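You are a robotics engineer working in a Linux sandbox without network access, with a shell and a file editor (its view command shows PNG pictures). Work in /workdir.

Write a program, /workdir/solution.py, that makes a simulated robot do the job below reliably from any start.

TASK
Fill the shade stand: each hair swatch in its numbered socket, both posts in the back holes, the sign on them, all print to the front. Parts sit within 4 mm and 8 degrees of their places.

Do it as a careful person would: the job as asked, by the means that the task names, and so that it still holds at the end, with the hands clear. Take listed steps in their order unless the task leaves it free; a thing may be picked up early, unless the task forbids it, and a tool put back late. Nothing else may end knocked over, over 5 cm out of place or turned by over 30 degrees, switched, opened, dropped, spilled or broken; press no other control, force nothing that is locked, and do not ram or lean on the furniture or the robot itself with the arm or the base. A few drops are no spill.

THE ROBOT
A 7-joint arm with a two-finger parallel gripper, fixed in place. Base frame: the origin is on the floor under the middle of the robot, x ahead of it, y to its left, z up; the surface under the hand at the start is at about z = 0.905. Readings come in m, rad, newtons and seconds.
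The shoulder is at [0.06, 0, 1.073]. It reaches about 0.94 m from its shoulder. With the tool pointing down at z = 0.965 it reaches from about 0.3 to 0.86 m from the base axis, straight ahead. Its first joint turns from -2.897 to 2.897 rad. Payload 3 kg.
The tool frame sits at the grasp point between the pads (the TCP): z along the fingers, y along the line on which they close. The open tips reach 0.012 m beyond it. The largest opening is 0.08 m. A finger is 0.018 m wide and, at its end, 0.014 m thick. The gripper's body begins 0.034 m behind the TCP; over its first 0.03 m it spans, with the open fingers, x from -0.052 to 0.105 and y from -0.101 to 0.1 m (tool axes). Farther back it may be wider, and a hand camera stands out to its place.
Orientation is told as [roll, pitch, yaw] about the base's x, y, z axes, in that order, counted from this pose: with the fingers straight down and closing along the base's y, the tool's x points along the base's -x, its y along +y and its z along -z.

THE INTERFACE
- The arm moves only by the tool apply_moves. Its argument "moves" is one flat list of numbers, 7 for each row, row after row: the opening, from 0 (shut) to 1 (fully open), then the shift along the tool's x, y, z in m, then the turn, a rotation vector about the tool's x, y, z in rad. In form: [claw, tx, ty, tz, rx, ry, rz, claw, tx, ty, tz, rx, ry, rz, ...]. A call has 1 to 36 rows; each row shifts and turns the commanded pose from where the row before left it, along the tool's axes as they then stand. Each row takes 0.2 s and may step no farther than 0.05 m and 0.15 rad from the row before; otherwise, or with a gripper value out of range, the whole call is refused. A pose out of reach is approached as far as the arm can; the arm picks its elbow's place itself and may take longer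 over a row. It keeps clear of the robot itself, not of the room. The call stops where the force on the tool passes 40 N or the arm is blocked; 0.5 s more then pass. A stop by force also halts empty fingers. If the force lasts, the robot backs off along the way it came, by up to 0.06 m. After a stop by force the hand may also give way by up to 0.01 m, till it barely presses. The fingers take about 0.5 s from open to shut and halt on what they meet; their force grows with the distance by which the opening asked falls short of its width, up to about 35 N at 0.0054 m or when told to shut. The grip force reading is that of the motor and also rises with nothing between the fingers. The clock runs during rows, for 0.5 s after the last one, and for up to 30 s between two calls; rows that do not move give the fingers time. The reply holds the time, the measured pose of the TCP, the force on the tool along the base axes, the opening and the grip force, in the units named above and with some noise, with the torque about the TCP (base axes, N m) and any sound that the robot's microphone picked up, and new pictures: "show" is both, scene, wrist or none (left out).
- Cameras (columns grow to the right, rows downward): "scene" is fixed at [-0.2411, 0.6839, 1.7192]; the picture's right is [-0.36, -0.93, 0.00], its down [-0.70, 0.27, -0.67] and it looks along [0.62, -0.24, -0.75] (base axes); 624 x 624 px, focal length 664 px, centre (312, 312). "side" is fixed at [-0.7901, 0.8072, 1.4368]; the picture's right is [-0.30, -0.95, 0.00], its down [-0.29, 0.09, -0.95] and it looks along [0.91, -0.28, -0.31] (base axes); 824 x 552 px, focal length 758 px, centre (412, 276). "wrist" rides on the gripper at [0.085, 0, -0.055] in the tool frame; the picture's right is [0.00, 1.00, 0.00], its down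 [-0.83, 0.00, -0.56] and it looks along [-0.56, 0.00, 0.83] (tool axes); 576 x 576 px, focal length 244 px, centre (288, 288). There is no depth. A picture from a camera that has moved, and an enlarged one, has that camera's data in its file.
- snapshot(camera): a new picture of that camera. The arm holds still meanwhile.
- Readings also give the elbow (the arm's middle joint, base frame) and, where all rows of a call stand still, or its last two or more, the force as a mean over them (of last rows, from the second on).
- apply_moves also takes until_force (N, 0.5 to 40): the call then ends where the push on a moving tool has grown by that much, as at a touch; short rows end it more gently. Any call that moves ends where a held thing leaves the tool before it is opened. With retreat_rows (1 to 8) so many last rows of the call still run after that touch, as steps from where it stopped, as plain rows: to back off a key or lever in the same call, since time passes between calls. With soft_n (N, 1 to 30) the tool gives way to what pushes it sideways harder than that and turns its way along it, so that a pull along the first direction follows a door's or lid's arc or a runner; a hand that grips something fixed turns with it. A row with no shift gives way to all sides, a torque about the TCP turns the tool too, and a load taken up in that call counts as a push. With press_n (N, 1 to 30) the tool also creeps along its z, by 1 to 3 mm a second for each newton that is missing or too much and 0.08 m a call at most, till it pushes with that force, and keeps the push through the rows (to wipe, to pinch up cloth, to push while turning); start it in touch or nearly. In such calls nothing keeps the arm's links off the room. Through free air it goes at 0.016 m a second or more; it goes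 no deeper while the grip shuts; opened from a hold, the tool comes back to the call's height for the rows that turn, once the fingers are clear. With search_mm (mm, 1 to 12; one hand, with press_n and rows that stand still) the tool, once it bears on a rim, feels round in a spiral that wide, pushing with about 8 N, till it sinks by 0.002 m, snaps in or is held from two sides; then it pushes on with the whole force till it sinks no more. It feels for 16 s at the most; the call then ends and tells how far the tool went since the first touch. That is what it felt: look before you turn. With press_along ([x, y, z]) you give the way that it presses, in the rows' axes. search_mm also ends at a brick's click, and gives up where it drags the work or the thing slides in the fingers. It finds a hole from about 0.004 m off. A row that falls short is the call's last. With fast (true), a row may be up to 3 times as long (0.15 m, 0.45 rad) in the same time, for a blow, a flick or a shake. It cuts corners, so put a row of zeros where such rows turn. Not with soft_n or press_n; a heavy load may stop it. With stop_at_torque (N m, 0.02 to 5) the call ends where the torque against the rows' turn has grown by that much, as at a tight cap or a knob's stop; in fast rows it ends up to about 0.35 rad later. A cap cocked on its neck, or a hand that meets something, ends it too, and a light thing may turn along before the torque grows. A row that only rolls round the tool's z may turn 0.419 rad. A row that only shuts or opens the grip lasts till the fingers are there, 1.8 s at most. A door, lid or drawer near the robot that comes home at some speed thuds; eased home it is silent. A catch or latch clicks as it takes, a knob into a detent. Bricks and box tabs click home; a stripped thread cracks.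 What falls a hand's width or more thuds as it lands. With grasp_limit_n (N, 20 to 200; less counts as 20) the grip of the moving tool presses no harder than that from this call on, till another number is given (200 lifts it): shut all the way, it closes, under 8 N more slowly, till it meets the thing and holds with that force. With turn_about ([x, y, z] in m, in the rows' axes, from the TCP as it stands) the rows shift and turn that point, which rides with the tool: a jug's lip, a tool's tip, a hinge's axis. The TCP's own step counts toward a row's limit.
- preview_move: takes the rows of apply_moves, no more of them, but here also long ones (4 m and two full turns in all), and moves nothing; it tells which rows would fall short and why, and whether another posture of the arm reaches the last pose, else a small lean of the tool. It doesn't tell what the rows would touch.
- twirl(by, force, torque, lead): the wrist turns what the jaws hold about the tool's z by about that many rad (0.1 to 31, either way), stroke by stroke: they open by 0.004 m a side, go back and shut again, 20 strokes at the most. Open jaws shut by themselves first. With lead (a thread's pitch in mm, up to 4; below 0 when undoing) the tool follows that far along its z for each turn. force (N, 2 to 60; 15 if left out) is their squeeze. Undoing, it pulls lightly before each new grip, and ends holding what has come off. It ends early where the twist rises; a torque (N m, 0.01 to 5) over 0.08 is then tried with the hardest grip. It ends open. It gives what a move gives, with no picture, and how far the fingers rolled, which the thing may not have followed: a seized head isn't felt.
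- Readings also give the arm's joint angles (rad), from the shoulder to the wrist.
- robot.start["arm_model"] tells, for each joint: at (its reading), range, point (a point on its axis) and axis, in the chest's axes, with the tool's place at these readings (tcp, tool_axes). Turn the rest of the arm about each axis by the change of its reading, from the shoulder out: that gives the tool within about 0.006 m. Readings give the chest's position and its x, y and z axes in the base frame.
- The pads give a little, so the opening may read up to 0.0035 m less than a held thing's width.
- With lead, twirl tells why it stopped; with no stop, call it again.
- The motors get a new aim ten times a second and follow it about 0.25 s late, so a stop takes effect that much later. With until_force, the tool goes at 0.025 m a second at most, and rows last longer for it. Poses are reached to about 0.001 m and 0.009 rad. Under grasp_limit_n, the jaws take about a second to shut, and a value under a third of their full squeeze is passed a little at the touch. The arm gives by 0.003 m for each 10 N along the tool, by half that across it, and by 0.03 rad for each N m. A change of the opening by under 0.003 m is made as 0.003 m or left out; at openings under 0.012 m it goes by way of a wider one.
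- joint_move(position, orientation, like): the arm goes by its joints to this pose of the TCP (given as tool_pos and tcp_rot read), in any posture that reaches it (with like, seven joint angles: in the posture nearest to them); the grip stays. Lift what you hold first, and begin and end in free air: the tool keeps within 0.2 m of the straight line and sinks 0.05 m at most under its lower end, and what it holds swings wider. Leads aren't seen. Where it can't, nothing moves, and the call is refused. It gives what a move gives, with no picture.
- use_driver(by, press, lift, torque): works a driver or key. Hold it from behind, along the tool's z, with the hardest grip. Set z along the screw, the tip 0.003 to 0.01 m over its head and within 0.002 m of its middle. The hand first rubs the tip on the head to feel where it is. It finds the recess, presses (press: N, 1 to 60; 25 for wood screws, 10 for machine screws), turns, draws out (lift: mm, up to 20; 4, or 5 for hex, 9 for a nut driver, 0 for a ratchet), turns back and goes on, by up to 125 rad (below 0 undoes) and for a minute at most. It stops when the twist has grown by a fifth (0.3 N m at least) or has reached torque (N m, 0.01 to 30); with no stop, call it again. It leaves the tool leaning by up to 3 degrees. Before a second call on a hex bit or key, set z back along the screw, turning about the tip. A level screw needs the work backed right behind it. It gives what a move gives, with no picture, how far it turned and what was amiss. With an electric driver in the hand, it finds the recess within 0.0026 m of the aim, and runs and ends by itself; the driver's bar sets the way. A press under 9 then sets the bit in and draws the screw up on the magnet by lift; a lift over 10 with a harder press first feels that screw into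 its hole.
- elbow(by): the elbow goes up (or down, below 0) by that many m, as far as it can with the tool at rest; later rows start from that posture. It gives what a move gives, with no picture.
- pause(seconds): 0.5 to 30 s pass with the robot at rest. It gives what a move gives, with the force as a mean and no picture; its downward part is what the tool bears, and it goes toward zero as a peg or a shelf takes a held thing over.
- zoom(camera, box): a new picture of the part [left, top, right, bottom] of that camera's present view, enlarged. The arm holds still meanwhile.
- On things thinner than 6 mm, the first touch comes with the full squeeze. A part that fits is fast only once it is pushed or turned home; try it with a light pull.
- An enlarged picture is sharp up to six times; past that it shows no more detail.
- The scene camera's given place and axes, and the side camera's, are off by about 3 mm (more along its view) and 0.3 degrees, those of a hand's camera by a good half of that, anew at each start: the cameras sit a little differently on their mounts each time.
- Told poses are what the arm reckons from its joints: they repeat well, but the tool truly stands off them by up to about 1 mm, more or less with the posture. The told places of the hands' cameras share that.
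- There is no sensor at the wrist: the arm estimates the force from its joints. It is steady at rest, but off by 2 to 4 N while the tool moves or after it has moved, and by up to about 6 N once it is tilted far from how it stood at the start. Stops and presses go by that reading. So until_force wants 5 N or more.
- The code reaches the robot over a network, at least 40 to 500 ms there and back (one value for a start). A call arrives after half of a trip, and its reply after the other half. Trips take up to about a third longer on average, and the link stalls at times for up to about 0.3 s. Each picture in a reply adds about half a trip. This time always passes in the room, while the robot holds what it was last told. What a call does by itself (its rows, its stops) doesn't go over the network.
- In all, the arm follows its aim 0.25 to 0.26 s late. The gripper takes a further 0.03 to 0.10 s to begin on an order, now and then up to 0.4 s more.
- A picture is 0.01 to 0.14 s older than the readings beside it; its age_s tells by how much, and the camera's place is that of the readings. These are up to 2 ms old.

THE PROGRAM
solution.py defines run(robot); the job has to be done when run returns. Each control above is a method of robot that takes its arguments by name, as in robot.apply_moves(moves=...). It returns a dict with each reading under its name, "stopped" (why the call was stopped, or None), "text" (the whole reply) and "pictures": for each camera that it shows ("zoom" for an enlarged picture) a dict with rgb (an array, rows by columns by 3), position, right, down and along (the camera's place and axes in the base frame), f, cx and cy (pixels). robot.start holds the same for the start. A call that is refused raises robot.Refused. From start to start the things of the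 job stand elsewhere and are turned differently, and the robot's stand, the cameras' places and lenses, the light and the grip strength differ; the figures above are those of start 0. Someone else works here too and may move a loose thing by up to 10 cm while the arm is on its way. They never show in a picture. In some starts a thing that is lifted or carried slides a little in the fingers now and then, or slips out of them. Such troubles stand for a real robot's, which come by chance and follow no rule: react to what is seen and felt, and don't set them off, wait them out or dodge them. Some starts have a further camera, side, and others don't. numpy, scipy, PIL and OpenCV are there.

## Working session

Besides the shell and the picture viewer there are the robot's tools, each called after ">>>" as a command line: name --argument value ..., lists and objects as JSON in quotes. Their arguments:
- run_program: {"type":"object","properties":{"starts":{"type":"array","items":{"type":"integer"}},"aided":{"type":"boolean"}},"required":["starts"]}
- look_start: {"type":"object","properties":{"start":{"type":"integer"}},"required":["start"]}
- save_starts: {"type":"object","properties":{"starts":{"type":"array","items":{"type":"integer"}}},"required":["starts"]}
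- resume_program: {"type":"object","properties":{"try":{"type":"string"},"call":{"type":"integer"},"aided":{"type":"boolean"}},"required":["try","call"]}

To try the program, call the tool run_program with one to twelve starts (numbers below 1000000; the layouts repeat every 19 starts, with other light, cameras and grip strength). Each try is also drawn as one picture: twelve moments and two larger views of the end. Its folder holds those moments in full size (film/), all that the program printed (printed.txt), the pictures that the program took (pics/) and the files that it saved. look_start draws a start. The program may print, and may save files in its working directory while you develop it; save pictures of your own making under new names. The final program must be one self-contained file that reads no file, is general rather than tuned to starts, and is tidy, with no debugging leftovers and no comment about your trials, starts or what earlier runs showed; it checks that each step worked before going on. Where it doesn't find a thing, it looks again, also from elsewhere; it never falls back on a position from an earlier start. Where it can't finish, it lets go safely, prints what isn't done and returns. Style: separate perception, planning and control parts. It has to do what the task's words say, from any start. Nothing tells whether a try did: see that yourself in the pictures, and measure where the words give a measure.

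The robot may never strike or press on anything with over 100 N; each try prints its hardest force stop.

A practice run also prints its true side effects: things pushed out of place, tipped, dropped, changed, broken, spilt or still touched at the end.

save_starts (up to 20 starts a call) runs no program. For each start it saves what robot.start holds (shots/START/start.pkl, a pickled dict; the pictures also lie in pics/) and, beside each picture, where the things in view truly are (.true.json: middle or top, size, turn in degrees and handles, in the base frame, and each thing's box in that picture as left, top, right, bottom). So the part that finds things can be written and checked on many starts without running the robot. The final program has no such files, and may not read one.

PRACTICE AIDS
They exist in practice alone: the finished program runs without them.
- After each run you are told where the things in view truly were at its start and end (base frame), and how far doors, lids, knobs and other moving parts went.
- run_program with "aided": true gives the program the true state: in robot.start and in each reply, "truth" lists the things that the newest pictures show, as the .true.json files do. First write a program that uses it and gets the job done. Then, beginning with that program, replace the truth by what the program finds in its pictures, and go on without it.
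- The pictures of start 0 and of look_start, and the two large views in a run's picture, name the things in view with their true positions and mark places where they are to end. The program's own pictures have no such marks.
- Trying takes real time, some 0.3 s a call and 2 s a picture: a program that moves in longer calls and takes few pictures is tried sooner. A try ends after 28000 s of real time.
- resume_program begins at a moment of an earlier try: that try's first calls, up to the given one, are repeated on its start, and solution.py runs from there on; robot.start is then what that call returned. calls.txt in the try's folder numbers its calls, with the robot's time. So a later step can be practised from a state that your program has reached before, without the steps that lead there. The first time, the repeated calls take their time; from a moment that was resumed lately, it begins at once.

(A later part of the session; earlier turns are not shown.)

View /workdir/runs/023_start33/film.png

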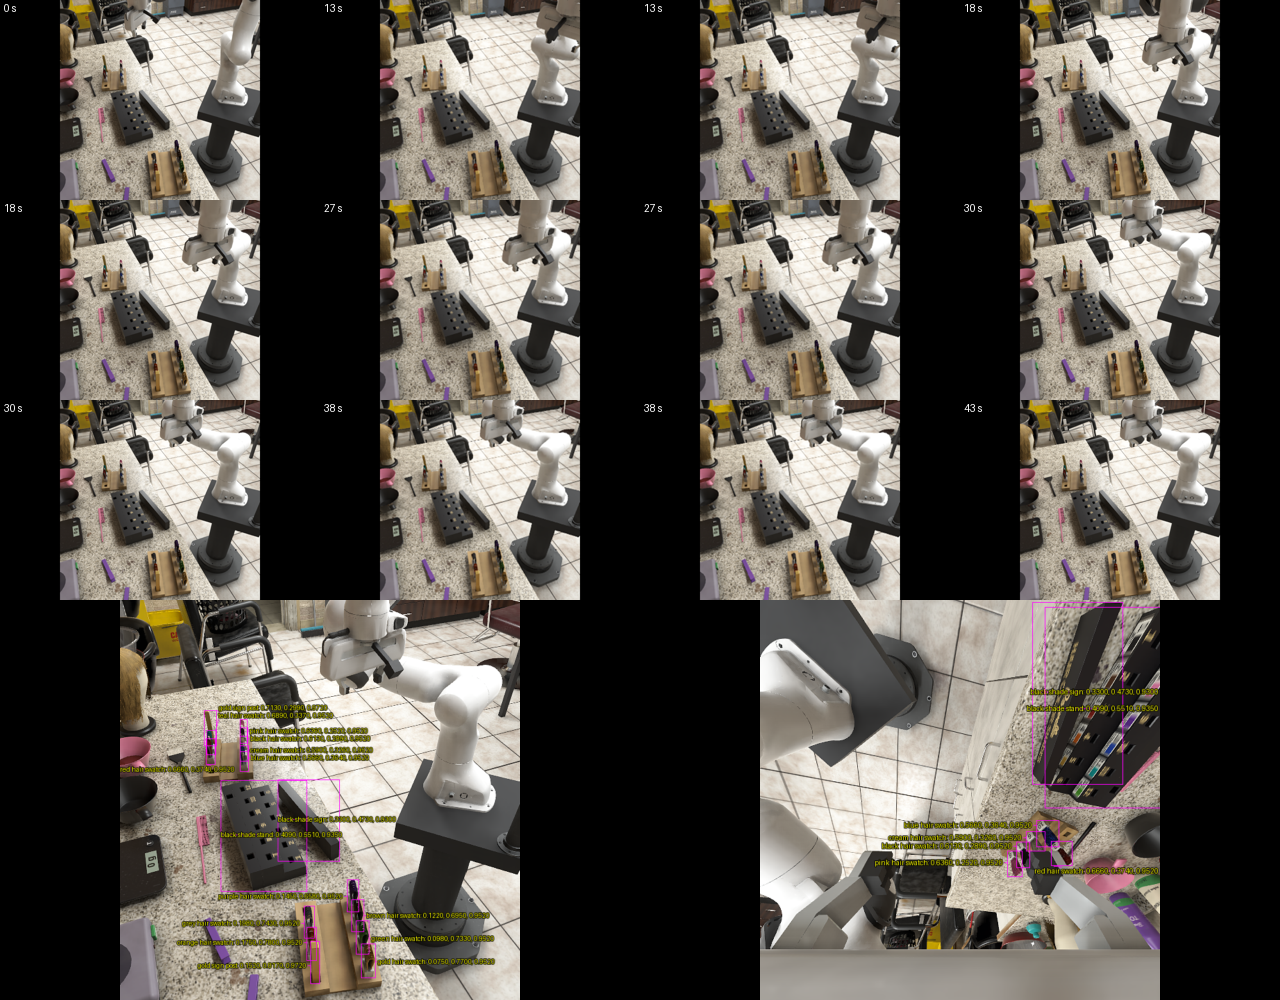

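```bash
cd /workdir; cp solution.py dev/solution_B.py; cat src/n_scout.py; ls runs/023_start33 runs/023_start33/pics; cat runs/023_start33/calls.txt | cut -c1-150 | head -80
```

```text
class Scout:
    """Carries the hand's camera about and keeps the scene up to date."""

    def __init__(self, arm, eyes, scene):
        self.arm, self.eyes, self.scene = arm, eyes, scene
        self.numerals = None
        self.searches_left = 24

    def go(self, goal, margin=20 * MM, further=()):
        """Takes the empty hand to the pose, over everything, if the arm can get there and `further` from there."""
        opening, solid = max(self.arm.opening, self.arm.width), self.scene.solid()
        for floor in (TABLE_Z + 0.15, 0):
            way = route(self.arm.tool, goal, opening, solid, margin, floor)
            if way and self.arm.can_follow(way + list(further)):
                if not self.arm.follow(way):
                    raise Setback("the empty hand was stopped on its way")
                return True
        return False

    def rise(self, height):
        """Takes the empty hand up to at least that height."""
        return self.go(eased(raised(self.arm.tool, max(height - self.arm.tool[2, 3], 0))), 0)

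    def unwind(self):
        """Keeps the arm out of postures in which its first joint runs to its end."""
        arm = self.arm
        arm.raise_elbow()
        if arm.twist > 1.0 and (self.go(arm.rest) or self.rise(arm.rest[2, 3])):
            with contextlib.suppress(Setback):
                arm.take_first_posture()

    def view(self, where, eye, heading, shape=None, margin=15, target=(0, 0, 0)):
        """A view from about `eye`, given with the heading in the frame `where`, filled by the shape."""
        self.unwind()
        target = apply(where, np.array(target) * MM if shape is None else shape.centre)
        options = viewing_poses(apply(where, np.array(eye) * MM), target, yaw_of(where) + heading * DEG,
                                self.eyes.mount, self.arm.opening, self.scene.solid())
        if not any(self.go(tool) for tool in itertools.islice(options, 12)):
            raise Setback("no place to look from is in reach")
        return self.eyes.look(shape and apply(where, shape.corners), margin)

    def views_of(self, where, low, high, eyes):
        """Views of the room between two corners (mm), from those of the eyes and headings that are in reach."""
        region, views = Shape([Box(*zip(low, high))], piece=1000), []
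        for eye, heading in eyes:
            with contextlib.suppress(Setback):
                views.append(self.view(where, eye, heading, region, 0))
        if len(views) < 2:
            raise Setback("too few places to look from are in reach")
        return views

    def sweep(self, width, forward):
        """Three wide views along the counter."""
        return [self.view(self.scene.counter, (x, -forward, 370), 90, target=(x, -forward, 0))
                for x in (-width, 0, width)]

    def survey(self):
        """Finds the stand, the holders and all parts, and gives each part its seat."""
        scene = self.scene
        self.find_stand()
        for width, forward in ((250, 110), (380, 60), (150, 170)):
            views = self.sweep(width, forward)
            for guess in find_standing(HOLDER, views, scene.stand[:3, 3], 0.7, 6, yaw_of(scene.stand)):
                if len(scene.of_kind(SWATCH)) < len(SOCKETS) and scene.has_room_for(HOLDER, guess):
                    self.read_holder(guess)
            if not scene.of_kind(SIGN):
                sign = Part(SIGN, scene.stand)
                if self.find_sign(sign, views, 0.6):
                    sign.seat = SIGN_SEAT
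                    scene.parts.append(sign)
            if len(scene.of_kind(SWATCH)) == len(SOCKETS) and scene.of_kind(SIGN):
                break
        scene.surveyed = True
        posts = sorted(scene.of_kind(POST), key=lambda post: (inverse(scene.stand) @ post.pose)[0, 3])
        for post, hole, side in zip(posts, POST_HOLES, ("left", "right")):
            post.name, post.seat = f"{side} post", hole
        self.number_swatches()

    def number_swatches(self):
        """Gives each swatch the socket with its number; a print that is in doubt is read again."""
        swatches = self.scene.of_kind(SWATCH)
        for attempt in range(2):
            for index, socket, likeness in match_numbers([swatch.prints for swatch in swatches], self.numerals):
                swatch = swatches[index]
                swatch.name, swatch.seat = f"swatch {socket + 1}", SOCKETS[socket]
                if likeness < 0.35 and attempt == 0 and swatch.pose is not None:
                    self.read_front(swatch)
                elif likeness < 0.35:
                    print(f"{swatch.name}: its number is in doubt.")
        self.scene.parts = sorted((part for part in self.scene.parts if part.seat is not None),
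                                  key=lambda part: tuple(part.seat[::-1] * (part.kind is SIGN, 1, 1)))

    def find_stand(self):
        """Looks for the stand in the first pictures, and then with the arm swung aside."""
        views = [self.eyes.first["scene"], self.eyes.first["wrist"]]
        for swing in (0, 30, -25):
            if swing:
                self.arm.follow([pose(turn=swing * DEG * Z) @ self.arm.rest])
                views = [self.eyes.look(name=name) for name in self.eyes.cameras]
            for guess in find_standing(STAND, views, TABLE_Z * Z, 0.9, 2):
                with contextlib.suppress(Setback):
                    return self.measure_stand(guess)
        raise Setback("the stand was not found")

    def measure_stand(self, guess):
        """Measures the stand, calibrates the hand's camera on it and reads its numerals."""
        scene, camera = self.scene, self.eyes.cameras["wrist"]
        scene.stand, scene.counter, camera.offset = guess, guess, np.eye(4)
        above = self.view(guess, (0, -110, 370), 90, STAND, 60)
        guess, *_ = find_standing(STAND, [above], guess[:3, 3], 0.06, 1, yaw_of(guess)) or [guess]
        match = calibrate(camera, [above], guess)
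        if match.share > 0.4:
            scene.stand = match.pose
            views = [self.view(scene.stand, eye, heading, STAND) for eye, heading in (
                ((-92, -70, 260), 90), ((0, -70, 260), 90), ((92, -70, 260), 90), ((0, -170, 250), 90),
                ((150, -20, 235), 180), ((30, -10, 235), 180), ((50, 50, 260), 225))]
            for shift in (0, 12, -12, 24, -24, 36, -36):
                match = calibrate(camera, views, scene.stand @ pose(shift * MM * X))
                self.numerals = socket_numerals(views[:3], match.pose)
                if match.is_good and len(self.numerals) == len(SOCKETS):
                    scene.stand = scene.counter = match.pose
                    return
        raise Setback("this is not the stand")

    def read_holder(self, guess):
        """Enters the holder that stands about there, if any, and the parts in its slots."""
        views = [self.view(guess, eye, 90, HOLDER, 25) for eye in ((0, -60, 290), (0, -170, 232))]
        match = fit_standing(HOLDER, guess, views, [(SWATCH.shape, pose(slot)) for slot in SLOTS])
        if match.share < 0.45:
            return
        holder, parts = match.pose, []
        for slot in SLOTS:
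            for kind, enough in ((SWATCH, 0.45), (POST, 0.65)):
                match = fit(kind.shape, holder @ pose(slot), views, (1, 1, 0.5, 0.5, 0.5, 1), (2, 1),
                            [(HOLDER, holder)])
                if match.share > enough:
                    parts.append(Part(kind, match.pose))
                    break
        if parts:
            self.scene.holders.append(holder)
            self.scene.parts += parts
        for part in parts:
            part.colours = colours_of(part.shape, part.pose, views)
            if part.kind is SWATCH:
                self.read_front(part, views[1])

    def read_front(self, part, view=None):
        """Reads the print on a standing part; if it is on the other side, the pose is turned round."""
        sides = [part.pose] * (1 + (view is not None)) + [part.pose @ pose(turn=np.pi * Z)]
        for where in sides:
            view = view or self.view(where, (0, -150, 230), 90, part.shape)
            if bears_print(front_picture(view, part.kind, where)):
                part.pose = where
                if part.kind is SWATCH:
                    part.prints.append(clip_glyph(view, where, self.numerals))
                return
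            view = None

    def find_sign(self, sign, views, span):
        """Finds the sign, standing within `span` of where it was last seen; tells whether it is there."""
        scene = self.scene
        centre = np.r_[sign.last_seen[:2, 3], scene.stand[2, 3]]
        for guess in find_standing(SIGN.shape, views, centre, span, 4, yaw_of(scene.stand)):
            if scene.has_room_for(SIGN.shape, guess, but=sign):
                view = self.view(guess, SIGN.eye, 90, SIGN.shape, 45)
                starts = [guess @ pose(shift * MM * X) for shift in range(-30, 31, 10)]
                sign.pose = max((self.match(sign, start, [view], 6) for start in starts), key=merit).pose
                if self.confirm(sign):
                    self.read_front(sign)
                    return True
        sign.pose = None
        return False

    def confirm(self, part):
        """Looks closely where the part should be, and corrects its pose if it is there."""
        if not part.is_upright:
            return self.measure(part, [part.pose])
        view = self.view(part.pose, part.kind.eye, 90 if part.kind is SIGN else 180, part.shape)
        match = self.match(part, part.pose, [view], 2.5 if part.kind is SIGN else 0.5)
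        if match.is_good:
            part.pose = part.last_seen = match.pose
        return match.is_good or (part.kind is not SIGN and self.measure(part, part.pose @ LEANS))

    def measure(self, part, guesses):
        """Looks from several sides for a part that is roughly in one of these poses; tells whether it is."""
        where = pose(apply(guesses[0], part.shape.centre), yaw_of(self.scene.counter) * Z)
        corners = apply(inverse(where) @ np.array(guesses), part.shape.corners).reshape(-1, 3) / MM
        eyes = [((x, y, 180 + corners[:, 2].max()), 90) for x, y in ((-80, -30), (0, -120), (80, -30), (0, 20))]
        views = self.views_of(where, corners.min(0) - 10, corners.max(0) + 10, eyes)
        match = fit_freely(part.shape, guesses, views, self.scene.things(but=part))
        if match.share > 0.6:
            part.pose = part.last_seen = max((match.pose @ same for same in part.kind.alike),
                                             key=lambda turned: 3 * turned[2, 2] + turned[:, 0] @ where[:, 0])
        return match.share > 0.6

    def match(self, part, where, views, doubt):
        """Fits a standing part whose place and heading are known to `doubt` mm and degrees."""
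        return fit(part.shape, where, views, (doubt, doubt, 0.4, 0.4, 0.4, doubt),
                   (1 + 1.2 * doubt, 1 + 0.6 * doubt, 1.5, 1), self.scene.things(but=part))

    def glance(self, shape, where, also=()):
        """Checks, from where the hand is, that the shape is in that pose; `also` lists more that may hide it."""
        others = [thing for thing in self.scene.things() if thing[1] is not where] + list(also)
        match = fit(shape, where, [self.eyes.look()], (1, 1, 0.5, 0.3, 0.3, 1), (2, 1), others)
        if match.pieces >= 15 and match.share < 0.3:
            raise Setback("something is not where it should be")

    def glance_at(self, part):
        shape, where = self.scene.fixture_under(part, part.pose)
        self.glance(*((shape, where) if shape is HOLDER and part.is_upright else (part.shape, part.pose)))

    def inspect(self):
        """Looks at the stand from the front: at where each part stands, and at its number."""
        scene = self.scene
        placed, doubtful = [part for part in scene.parts if scene.is_home(part)], []
        for side in (-1, 1):
            half = Shape([Box(sorted((0, 135 * side)), (-45, 55), (25, 145))], piece=1000)
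            view = self.view(scene.stand, (69 * side, -170, 270), 90, half)
            for part in placed:
                if (part.seat[0] < 0) == (side < 0):
                    if part.kind is SIGN or self.match(part, part.pose, [view], 0.7).share < 0.47:
                        doubtful.append(part)
                    elif part.kind is SWATCH:
                        self.read_front(part, view)
        for part in doubtful:
            if not self.confirm(part):
                self.relocate(part)
        self.number_swatches()

    def track(self, shape, before):
        """The present pose of the stand or a holder; if it has been moved, the parts on it have gone along."""
        scene = self.scene
        riders = [part for part in scene.parts
                  if part.pose is not None and scene.fixture_under(part, part.pose)[1] is before]
        others = Solid([fixture for fixture in scene.fixtures() if fixture[1] is not before])

        def match(guess, views, doubt):
            load = [(part.shape, guess @ inverse(before) @ part.pose) for part in riders]
            return fit(shape, guess, views, (doubt, doubt, 0, 0, 0, doubt / 2), (1 + doubt, 1 + doubt / 2, 2, 1), load)

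        def views_of(guess):
            return [self.view(guess, (x, -120, 340), 90, shape, 30) for x in (-70, 70)]

        found = match(before, views_of(before), 3)
        if not found.is_good:
            views = [self.view(before, (x, -110, 370), 90, target=(x, -110, 0)) for x in (-120, 0, 120)]
            guesses = [match(guess, views, 12)
                       for guess in find_standing(shape, views, before[:3, 3], 0.14, 8, yaw_of(before))
                       if Solid([(shape, guess)]).clearance(others) > -12 * MM]
            for guess in sorted(guesses, key=merit, reverse=True)[:3]:
                if not found.is_good:
                    views = views_of(guess.pose)
                    found = match(match(guess.pose, views, 8).pose, views, 2)
        if not found.is_good or near(found.pose, before, 1.5 * MM, 0.8 * DEG):
            return before
        for part in riders:
            part.pose = part.last_seen = found.pose @ inverse(before) @ part.pose
        return found.pose

    def relocate(self, part):
        """Finds a part again after a setback; its pose is None if it is nowhere to be seen."""
        scene = self.scene
        if not self.searches_left:
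            raise Impasse("too many steps went wrong")
        self.searches_left -= 1
        self.rise(TABLE_Z + 0.25)
        scene.stand = self.track(STAND, scene.stand)
        scene.holders = [self.track(HOLDER, holder) for holder in scene.holders]
        if part.pose is not None and self.confirm(part):
            return
        part.pose = None
        if part.kind is SIGN:
            any(self.find_sign(part, self.sweep(*spread), 0.6) for spread in ((250, 110), (380, 60)))
        elif any(self.measure(part, guesses) for guesses in self.guesses_for(part)):
            if part.is_upright and part.kind is SWATCH:
                self.read_front(part)

    def guesses_for(self, part):
        """Sets of rough poses for a lost part: in a seat below where it was last seen, then ever farther off."""
        scene, last = self.scene, part.last_seen
        seats = [goal.pose for goal in spare_goals(scene, part)]

        def seated(where):
            below = [seat for seat in seats if np.hypot(*(seat - where)[:2, 3]) < 12 * MM and where[2, 2] > 0.9]
            return list(min(below, key=lambda seat: gap(seat, where)[1]) @ LEANS) if below else []

        if seated(last):
            yield seated(last)
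        spots = sorted((apply(scene.counter, (x, -0.04, 0)) for x in (-0.4, -0.135, 0.135, 0.4)),
                       key=lambda spot: np.linalg.norm(spot - last[:3, 3]))
        ring = [((-110 * np.cos(turn * DEG), -110 * np.sin(turn * DEG), 300), turn) for turn in range(90, 450, 72)]
        for spot in [apply(last, part.shape.centre)] + spots:
            where = pose((*spot[:2], TABLE_Z + 20 * MM), yaw_of(scene.counter) * Z)
            try:
                views = self.views_of(where, (-130, -130, -10), (130, 130, 10), ring)
            except Setback:
                continue
            found = [guess for guess, score in find_fallen(part, views, scene, spot, 0.17, 3) if score > 0.2]
            if found:
                middles = apply(np.array(found), part.shape.centre[None])[:, 0]
                around = itertools.compress(found, np.linalg.norm(middles - middles[0], axis=1) < 30 * MM)
                upright = max((found[0] @ same for same in part.kind.alike), key=lambda turned: turned[2, 2])
                yield list(around) + seated(upright)


runs/023_start33:
calls.txt
film
film.png
pics
printed.txt
solution.py

runs/023_start33/pics:
000_scene.json
000_scene.png
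000_side.json
000_side.png
000_wrist.json
000_wrist.png
005_zoom.json
005_zoom.png
007_scene.json
007_scene.png
008_wrist.json
008_wrist.png
009_side.json
009_side.png
014_scene.json
014_scene.png
015_wrist.json
015_wrist.png
016_side.json
016_side.png
1 5.0 s preview_move
2 12.7 s apply_moves
3 14.3 s apply_moves
4 14.4 s zoom
5 17.3 s apply_moves
6 17.6 s snapshot
7 17.8 s snapshot
8 17.9 s snapshot
9 26.6 s elbow
10 27.6 s elbow
11 29.5 s apply_moves
12 29.6 s snapshot
13 29.7 s snapshot
14 29.8 s snapshot
15 38.1 s elbow
16 38.2 s preview_move
17 38.3 s preview_move
18 38.4 s preview_move
19 38.5 s preview_move
20 38.5 s preview_move
21 38.6 s preview_move
22 38.7 s preview_move
23 38.8 s preview_move
24 38.9 s preview_move
25 38.9 s preview_move
26 39.0 s preview_move
27 39.1 s preview_move
28 39.2 s preview_move
29 39.2 s preview_move
30 39.3 s preview_move
31 39.4 s preview_move
32 39.5 s preview_move
33 39.6 s preview_move
34 39.6 s preview_move
35 39.7 s preview_move
36 39.8 s preview_move
37 39.9 s preview_move
38 40.0 s preview_move
39 40.0 s preview_move
40 40.9 s elbow
41 41.0 s preview_move
42 41.1 s preview_move
43 41.1 s preview_move
44 41.2 s preview_move
45 41.3 s preview_move
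46 41.4 s preview_move
47 41.5 s preview_move
48 41.6 s preview_move
49 41.6 s preview_move
50 41.7 s preview_move
51 41.8 s preview_move
52 41.9 s preview_move
53 42.0 s preview_move
54 42.0 s preview_move
55 42.1 s preview_move
56 42.2 s preview_move
57 42.3 s preview_move
58 42.4 s preview_move
59 42.4 s preview_move
60 42.5 s preview_move
61 42.6 s preview_move
62 42.7 s preview_move
63 42.7 s preview_move
64 42.8 s preview_move
65 42.9 s preview_move
66 43.0 s preview_move
```

```bash
cd /workdir; sed -n '/^FAR = 3.0/,$p' src/c_perception.py; cat src/d_search.py; cat dev/d4.py; cat dev/lib.py
```

```text
FAR = 3.0
COLOUR_GRID = (26, 46, 46)


def colour_features(view):
    """Brightness, redness and yellowness of each pixel, free of exposure and colour cast."""
    if "features" not in view.maps:
        smooth = cv2.GaussianBlur(view.rgb, (0, 0), 1.0)
        grey = smooth.mean(-1)
        if view.camera.white is None:
            low, high = np.percentile(grey, (55, 95))
            pale = (grey > low) & (grey < high) & (smooth.min(-1) > 0.65 * smooth.max(-1))
            view.camera.white = np.median(smooth[pale] / grey[pale, None], 0)
        red, green, blue = np.moveaxis(smooth / view.camera.white, -1, 0)
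        total = red + green + blue + 15
        view.maps["features"] = (grey / np.percentile(grey, 75), (red - green) / total,
                                 ((red + green) / 2 - blue) / total)
    return view.maps["features"]


def ramp(values, zero, one):
    return np.clip((values - zero) / (one - zero), 0, 1)


def tone_map(view, tone):
    """How much each pixel looks like that material, from 0 to 1."""
    if tone not in view.maps:
        bright, red, yellow = colour_features(view)
        if tone == "dark":
            out = ramp(bright, 0.55, 0.35) * ramp(np.hypot(red, yellow), 0.12, 0.07)
        elif tone == "wood":
            out = (ramp(yellow, 0.04, 0.075) * ramp(yellow, 0.21, 0.16) * ramp(bright, 0.15, 0.3)
                   * ramp(np.abs(red - 0.47 * yellow), 0.04, 0.02))
        elif tone == "white":
            out = ramp(bright, 0.3, 0.6)
        view.maps[tone] = out.astype(np.float32)
    return view.maps[tone]


def trace(view, fixtures=(), covers=()):
    """Notes for each pixel how far the view reaches, and which fixture's material it shows (0 for none).

    Pixels that show the hand or one of the `covers` are of no use and reach nowhere.
    """
    pixels = np.stack(np.meshgrid(*(np.arange(2, size + 2, 4) for size in view.size)), -1) - view.middle
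    rays = unit(np.dstack([pixels, np.full(pixels.shape[:2], view.f)])) @ view.pose[:3, :3].T
    reach, material = np.full(pixels.shape[:2], FAR), np.zeros(pixels.shape[:2])
    for things, margin in ((fixtures, 0), (list(covers) + [view.hand] * bool(view.hand), 2.5 * MM)):
        for shape, where in things:
            eye, ends = apply(inverse(where), view.eye), apply(inverse(where), view.eye + FAR * rays)
            for box in shape.boxes:
                entry = FAR * box.entry(eye, ends, margin)
                first = (entry > 25 * MM) & (entry < reach)
                reach[first], material[first] = (0, 0) if margin else (entry[first], 1 + (box.tone == "wood"))
    for name, coarse in (("reach", reach), ("material", material)):
        view.maps[name] = np.kron(coarse, np.ones((4, 4)))[:view.size[1], :view.size[0]].astype(np.float32)


def read_tone(view, tone, points):
    """How much these points look like that material, and whether they are in sight."""
    if "reach" not in view.maps:
        trace(view)
    pixels, distances = view.project(points), np.linalg.norm(points - view.eye, axis=-1)
    seen = view.contains(pixels) & (distances < sample(view.maps["reach"], pixels) + 4 * MM)
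    return np.array([sample(tone_map(view, tone), pixels) * seen, seen])


def colours_of(shape, where, views):
    """Colours of the shape's last block, as they may look in brighter, dimmer or glancing light."""
    random, box = np.random.default_rng(0), shape.boxes[-1]
    points = apply(where, box.centre + box.half * (random.uniform(-0.6, 0.6, (8000, 3)) + 0.3 * Z))
    colours = np.concatenate([sample(cv2.GaussianBlur(view.rgb, (0, 0), 2.0), view.project(points)) for view in views])
    gain, gloss = np.exp(random.normal(0.1, 0.3, (len(colours), 1))), random.exponential(6, (len(colours), 1))
    return np.clip(colours * gain + gloss, 0, 255)


def colour_cells(colours):
    """The cells of these colours in a grid of brightness and two hues."""
    red, green, blue = np.log(np.moveaxis(colours, -1, 0) + 8)
    hues = [np.arcsinh(hue / 0.15) / 0.14 + 22 for hue in (red - green, green - blue)]
    axes = [(red + green + blue) / 0.45 - 13] + hues
    return np.ravel_multi_index([axis.astype(int) for axis in axes], COLOUR_GRID, mode="clip")


def colour_shares(cells, blur):
    counts = np.bincount(cells.ravel(), minlength=np.prod(COLOUR_GRID)) / max(cells.size, 1)
    return gaussian_filter(counts.reshape(COLOUR_GRID), blur).ravel()


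def mark_part(part, views, scene):
    """Maps in the views how much more each pixel looks like the part than like what is known to be there."""
    fixtures = scene.fixtures() + [(sign.shape, sign.pose) for sign in scene.of_kind(SIGN) if sign.pose is not None]
    for view in views:
        trace(view, fixtures, [thing for thing in scene.loose_things(but=part) if thing[0] is not SIGN.shape])
    smooth = np.array([cv2.GaussianBlur(view.rgb, (0, 0), 1.6) for view in views])
    cells, materials = colour_cells(smooth), np.array([view.maps["material"] for view in views])
    own, likeness = colour_shares(colour_cells(part.colours), 1.0), np.zeros(cells.shape, np.float32)
    for material in np.unique(materials):
        there = cells[materials == material]
        likeness[materials == material] = (own / (own + 2 * colour_shares(there, 0.6) + 1e-5))[there]
    for view, like, blue in zip(views, likeness, smooth[..., 2]):
        view.maps[part.shape.boxes[-1].tone] = like
        view.maps["white"] = ramp(blue / np.percentile(blue, 80), 0.5, 1.2).astype(np.float32)


class Silhouette:
    """Scores many poses of a shape at once: its material inside the outline, and not outside."""

    def __init__(self, shape, views, pitch, halo):
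        self.shape, self.views, self.halo = shape, views, halo
        self.inside = []
        for box in shape.boxes:
            counts = np.maximum(np.round(2 * box.half / pitch), 1)
            ticks = [(np.arange(n) + 0.5) / n * 2 - 1 for n in counts]
            ticks[2] = [1.0] if shape.labels else ticks[2]
            points = box.centre + np.stack(np.meshgrid(*ticks), -1).reshape(-1, 3) * box.half
            self.inside.append((box.tone, points))

    def fill(self, candidates, view):
        """The shares of each candidate that look right, and that are in sight."""
        total = np.concatenate([read_tone(view, tone, apply(candidates, points))
                                for tone, points in self.inside], -1).mean(-1)
        if self.shape.labels:
            labels = apply(candidates, np.array([label.centre for label in self.shape.labels]))
            facing = (unit(labels[:, 0] - view.eye) * candidates[:, :3, 1]).sum(-1) > 0.1
            total[0] *= 1 + 0.5 * facing * read_tone(view, "white", labels)[0].mean(1)
        return total

    def spill(self, candidates, view):
        eyes = np.einsum("nji,nj->ni", candidates[:, :3, :3], view.eye - candidates[:, :3, 3])
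        shown, points, outward = self.shape.outline(eyes)
        shown &= ~self.shape.printed
        beside = points + outward * self.halo
        for box in self.shape.boxes:
            shown &= ~box.crossed(eyes[:, None], 2 * beside - eyes[:, None])
        world = apply(candidates, beside)
        values = np.zeros((2, *shown.shape))
        for tone in {box.tone for box in self.shape.boxes}:
            pieces = self.shape.tone == tone
            values[:, :, pieces] = read_tone(view, tone, world[:, pieces])
        like, seen = (values * shown).sum(-1)
        return like / np.maximum(seen, 1)

    def score(self, candidates, quick=False):
        totals = np.zeros((2, len(candidates)))
        for start in range(0, len(candidates), 4000):
            part = slice(start, start + 4000)
            for view in self.views:
                like, seen = self.fill(candidates[part], view)
                totals[:, part] += like - (0 if quick else seen * self.spill(candidates[part], view)), seen
        return totals[0] / (totals[1] + 0.2 * len(self.views))


def distinct(shape, candidates, scores, count, apart):
    """The best candidates whose corners lie apart from those of all better ones."""
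    corners = apply(candidates, shape.corners[::3])
    scores, chosen = scores.copy(), []
    while len(chosen) < count and np.isfinite(scores.max()):
        chosen.append(scores.argmax())
        scores[np.linalg.norm(corners - corners[chosen[-1]], axis=-1).max(1) < apart] = -np.inf
    return chosen


def climb(score, shape, seeds, shift, turn, rounds=7, brood=40, shrink=0.72):
    """Improves each seed by ever smaller random steps, with these spreads along the base axes."""
    random = np.random.default_rng(0)
    seeds, rows = seeds.copy(), np.arange(len(seeds))
    for size in shrink ** np.arange(rounds):
        steps = random.normal(size=(brood, 6)) * np.r_[shift, turn] * size
        steps[0] = 0
        centres = apply(seeds, shape.centre[None])
        tries = np.repeat(seeds[:, None], brood, 1)
        tries[..., :3, 3] -= centres
        tries = poses(steps[:, :3], steps[:, 3:]) @ tries
        tries[..., :3, 3] += centres
        scores = score(tries.reshape(-1, 4, 4)).reshape(len(seeds), brood)
        seeds, best = tries[rows, scores.argmax(1)], scores.max(1)
    return seeds, best


def misplacement(shape, candidates, supports):
    """How far each candidate sticks into the supports or hovers over them."""
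    points = apply(candidates, shape.surface(25 * MM))
    gaps = [other.distance(apply(inverse(where), points)).min(1) for other, where in supports]
    return np.abs(np.min(gaps, 0))


def find_fallen(part, views, scene, centre, span, count):
    """Likely poses of a part that lies anyhow within `span` of `centre`, best first."""
    shape, box = part.shape, part.shape.boxes[-1]
    supports = [(COUNTER, scene.counter)]
    supports += [(other, where) for other, where in scene.things(but=part) if gap(where, pose(centre))[0] < span + 0.2]
    mark_part(part, views, scene)
    ticks = np.arange(-span, span, 6 * MM)
    heights = TABLE_Z + np.arange(6, 135, 6) * MM
    spots = np.stack(np.meshgrid(centre[0] + ticks, centre[1] + ticks, heights), -1).reshape(-1, 3)
    like, seen = sum(read_tone(view, box.tone, spots) for view in views)
    spots = spots[np.argsort(-like / (seen + 1))[:600]]
    angles = np.array(list(itertools.product(range(0, 360, 20), (0, 25, 50, 72, 92, 112), (0, 90)))) * DEG
    turns = poses(np.zeros((len(angles), 3)), Rotation.from_euler("ZXZ", angles).as_rotvec()) @ pose(-box.centre)
    candidates = np.concatenate([moved(turns, spot) for spot in spots])
    rough, fine = Silhouette(shape, views, 15 * MM, 5 * MM), Silhouette(shape, views, 7 * MM, 2.5 * MM)

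    def score(tries, silhouette=fine, slack=2 * MM):
        return silhouette.score(tries) - np.maximum(misplacement(shape, tries, supports) - slack, 0) / (40 * MM)

    candidates = candidates[np.argsort(-rough.score(candidates, quick=True))[:8000]]
    seeds = candidates[distinct(shape, candidates, score(candidates, rough, 6 * MM), 5 * count, 14 * MM)]
    seeds, scores = climb(score, shape, seeds, [5 * MM] * 3, [14 * DEG] * 3, rounds=12, brood=30, shrink=0.82)
    return [(seeds[i], scores[i]) for i in distinct(shape, seeds, scores, count, 20 * MM)]


def find_standing(shape, views, centre, span, count, front=None):
    """Likely poses of a shape that stands on the counter within `span` of `centre`, best first.

    A shape that looks the same from behind is turned to face within a right angle of `front`.
    """
    ticks = np.arange(-span, span, 10 * MM)
    spots = np.stack(np.meshgrid(centre[0] + ticks, centre[1] + ticks, [centre[2]]), -1).reshape(-1, 3)
    like, seen = sum(read_tone(view, shape.boxes[0].tone, spots + Z * shape.centre[2]) for view in views)
    spots = spots[like > 0.25 * (seen + 0.3)]
    if not len(spots):
        return []
    yaws = np.arange(-180, 180, 7.5) * DEG if front is None else front + np.arange(-90, 90, 7.5) * DEG
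    candidates = poses(np.repeat(spots, len(yaws), 0), np.tile(yaws, len(spots))[:, None] * Z)
    rough = Silhouette(shape, views, 45 * MM, 12 * MM)
    candidates = candidates[np.argsort(-rough.score(candidates, quick=True))[:12000]]
    seeds = candidates[distinct(shape, candidates, rough.score(candidates), 12 * count, 25 * MM)]
    fine = Silhouette(shape, views, 20 * MM, 5 * MM)
    seeds, scores = climb(fine.score, shape, seeds, (8 * MM, 8 * MM, 0), (0, 0, 4 * DEG))
    return [seeds[i] for i in distinct(shape, seeds, scores, count, 25 * MM) if scores[i] > 0.15]


from lib import *
def pics(d):
    out=[]
    for f in sorted(glob.glob(d+'/pics/*.png'),key=lambda f:(int(os.path.basename(f).split('_')[0]),f)):
        p=json.load(open(f[:-3]+'json')); p['file']=f; out.append(p)
    return out
def load(p,cam):
    q=dict(p); q['rgb']=np.array(Image.open(p['file']).convert('RGB')); return View(q,cam)
if __name__=='__main__':
    P=pics('/workdir/runs/022_start26'); cam=Camera(); V=[load(p,cam) for p in P[3:11]]
    Q=pics('/workdir/runs/022_start25'); W=[load(p,Camera()) for p in Q[3:11] ]
    save('a.png',grid([u8(v) for v in V[1:4]]+[u8(v) for v in W[1:4]],3))
import sys,pickle,glob,json,time
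sys.path.insert(0,'/workdir/dev')
_src=''.join(open(f).read() for f in sorted(glob.glob('/workdir/src/[a-z]_*.py')))
open('/workdir/dev/_sol.py','w').write(_src)
from _sol import *
import _sol as S
from u import L,LP,save
from PIL import Image
np.set_printoptions(precision=3,suppress=True,linewidth=170)
def vortho(view,where,ax,ur,vr,res,grid=10,gamma=1.0,w=0):
    us=np.arange(ur[0],ur[1],res); vs=np.arange(vr[1],vr[0],-res)
    U,V=np.eye(3)[ax[0]],np.eye(3)[ax[1]]; W=np.eye(3)[3-ax[0]-ax[1]]
    P=(us[None,:,None]*U+vs[:,None,None]*V+w*W)*MM
    q=view.project(apply(where,P)).astype(np.float32)-0.5
    im=cv2.remap(view.rgb,q[...,0],q[...,1],cv2.INTER_CUBIC).clip(0,255)
    im=(255*(im/255.)**gamma).astype(np.uint8)
    if grid:
        for u in np.arange(np.ceil(ur[0]/grid)*grid,ur[1],grid):
            x=int(round((u-ur[0])/res)); im[::4,min(x,im.shape[1]-1)]=(0,255,255); cv2.putText(im,f'{u:.0f}',(x+2,12),0,0.35,(255,255,0))
        for v in np.arange(np.ceil(vr[0]/grid)*grid,vr[1],grid):
            y=int(round((vr[1]-v)/res)); im[min(y,im.shape[0]-1),::4]=(0,255,255); cv2.putText(im,f'{v:.0f}',(2,y-2),0,0.35,(255,255,0))
    return im
def draw(view,items,k=1):
    im=cv2.resize(view.rgb.clip(0,255).astype(np.uint8),None,fx=k,fy=k,interpolation=cv2.INTER_CUBIC)
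    for shape,where in items:
        eye=apply(inverse(where),view.eye); sh,pts,_=(p[0] for p in shape.outline(eye[None]))
        for p,h in zip(pts[sh],shape.half[sh]):
            a,b=(view.project(apply(where,np.array([p-h*.6,p+h*.6])))*k-0.5).clip(-5000,5000)*16
            cv2.line(im,tuple(int(x) for x in a),tuple(int(x) for x in b),(0,255,0),1,cv2.LINE_AA,4)
    return im
def grid(ims,cols,size=None):
    if size: ims=[cv2.resize(i,None,fx=size/max(i.shape),fy=size/max(i.shape),interpolation=cv2.INTER_AREA) for i in ims]
    h=max(i.shape[0] for i in ims); w=max(i.shape[1] for i in ims)
    out=np.zeros((h*((len(ims)+cols-1)//cols),w*cols,3),np.uint8)
    for n,i in enumerate(ims): out[n//cols*h:n//cols*h+i.shape[0],n%cols*w:n%cols*w+i.shape[1]]=i
    return out
def load_keep(f):
    k=pickle.load(open(f,'rb')); cam=Camera(); cam.offset=k['offset']; V={}
    for tag,val in k.items():
        if isinstance(val,tuple) and len(val)==6:
            rgb,f_,mid,told,tool,width=val
            v=View(dict(rgb=rgb,f=f_,cx=mid[0],cy=mid[1],right=told[:3,0],down=told[:3,1],along=told[:3,2],position=told[:3,3]),cam,(hand_shape(width),tool)); V[tag]=v
    colour_features(V['top'])
    return k,V
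def u8(v): return v.rgb.clip(0,255).astype(np.uint8)
import os
class Run:
    def __init__(s,d):
        if not d.startswith('/'): d=sorted(glob.glob(f'/workdir/runs/{d}'))[-1]
        s.d=d; s.log=pickle.load(open(d+'/log.pkl','rb')); s.cams={c:Camera() for c in s.log[0][2]['pictures']}
        fs=sorted(glob.glob(d+'/pics/*.png'),key=lambda f:(int(os.path.basename(f).split('_')[0]),f)); s.files={}
        for i,l in enumerate(s.log):
            for c in sorted(l[2]['pictures']):
                if fs: s.files[i,c]=fs.pop(0)
        s.mount=None; s.first={c:s.view(0,c) for c in s.cams}; s.mount=inverse(s.tool(0))@s.first['wrist'].told
        for v in s.first.values(): colour_features(v)
        s.shots=[i for i,l in enumerate(s.log) if l[0] in('zoom','snapshot')]
        s.stand=s.offset=None
        for l in s.log:
            for n in l[2]['notes']:
                if n[0]=='calibrate' and s.stand is None: s.offset,s.stand=n[2][:2]
    def calibrated(s): s.cams['wrist'].offset=s.offset; return s
    def reading(s,i):
        while 'tool_pos' not in s.log[i][2]: i-=1
        return s.log[i][2]
    def tool(s,i):
        r=s.reading(i); return pose(r['tool_pos'],Rotation.from_euler('xyz',r['tcp_rot']).as_rotvec())@TOOL_DOWN
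    def truth(s,i):
        while 'truth' not in s.log[i][2]: i-=1
        return s.log[i][2]['truth']
    def picture(s,i,key):
        p=dict(s.log[i][2]['pictures'][key]); p['rgb']=np.array(Image.open(s.files[i,key]).convert('RGB')); return p
    def view(s,i,key=None):
        name,kw,r=s.log[i]; cam=key or kw['camera']; key=key or list(r['pictures'])[0]
        v=View(s.picture(i,key),s.cams[cam])
        v.hand=(hand_shape(s.reading(i)['width']),v.told@inverse(s.mount) if cam=='wrist' and s.mount is not None else s.tool(i))
        return v
def tpose(t,z): return pose(t['centre'][:2]+[z],(0,0,t['yaw']*DEG))
def true_holders(T):
    T={t['name']:t for t in T}
    return [tpose(T[n],0.905)@pose((du,0.044,0)) for n,du in (('green hair swatch',0.022),('black hair swatch',-0.022))]
def g8(m): return np.repeat((m.clip(0,1)*255).astype(np.uint8)[...,None],3,-1)
def draw_edges(view,shape,where,blockers=(),k=1,crop=None,reach=1.5):
    e=Edges(view,shape,where,reach*MM,blockers); im=cv2.resize(u8(view),None,fx=k,fy=k,interpolation=cv2.INTER_CUBIC)
    if e.expected:
        ok=(np.abs(e.misfit(where))<np.hypot(0.8/e.scale,0.35*MM))&(e.weights>0.1)
        for p,q,o in zip(view.project(apply(where,e.points)),e.pixels,ok):
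            cv2.circle(im,tuple(int(x) for x in (p*k-0.5)*16),24,(0,255,0) if o else (255,0,0),-1,cv2.LINE_AA,4)
            if not o: cv2.circle(im,tuple(int(x) for x in (q*k-0.5)*16),16,(0,255,255),-1,cv2.LINE_AA,4)
    if crop is not None:
        p=view.project(apply(where,shape.corners))*k; a=np.maximum(p.min(0)-crop,0).astype(int); b=(p.max(0)+crop).astype(int); im=im[a[1]:b[1],a[0]:b[0]]
    return im
```

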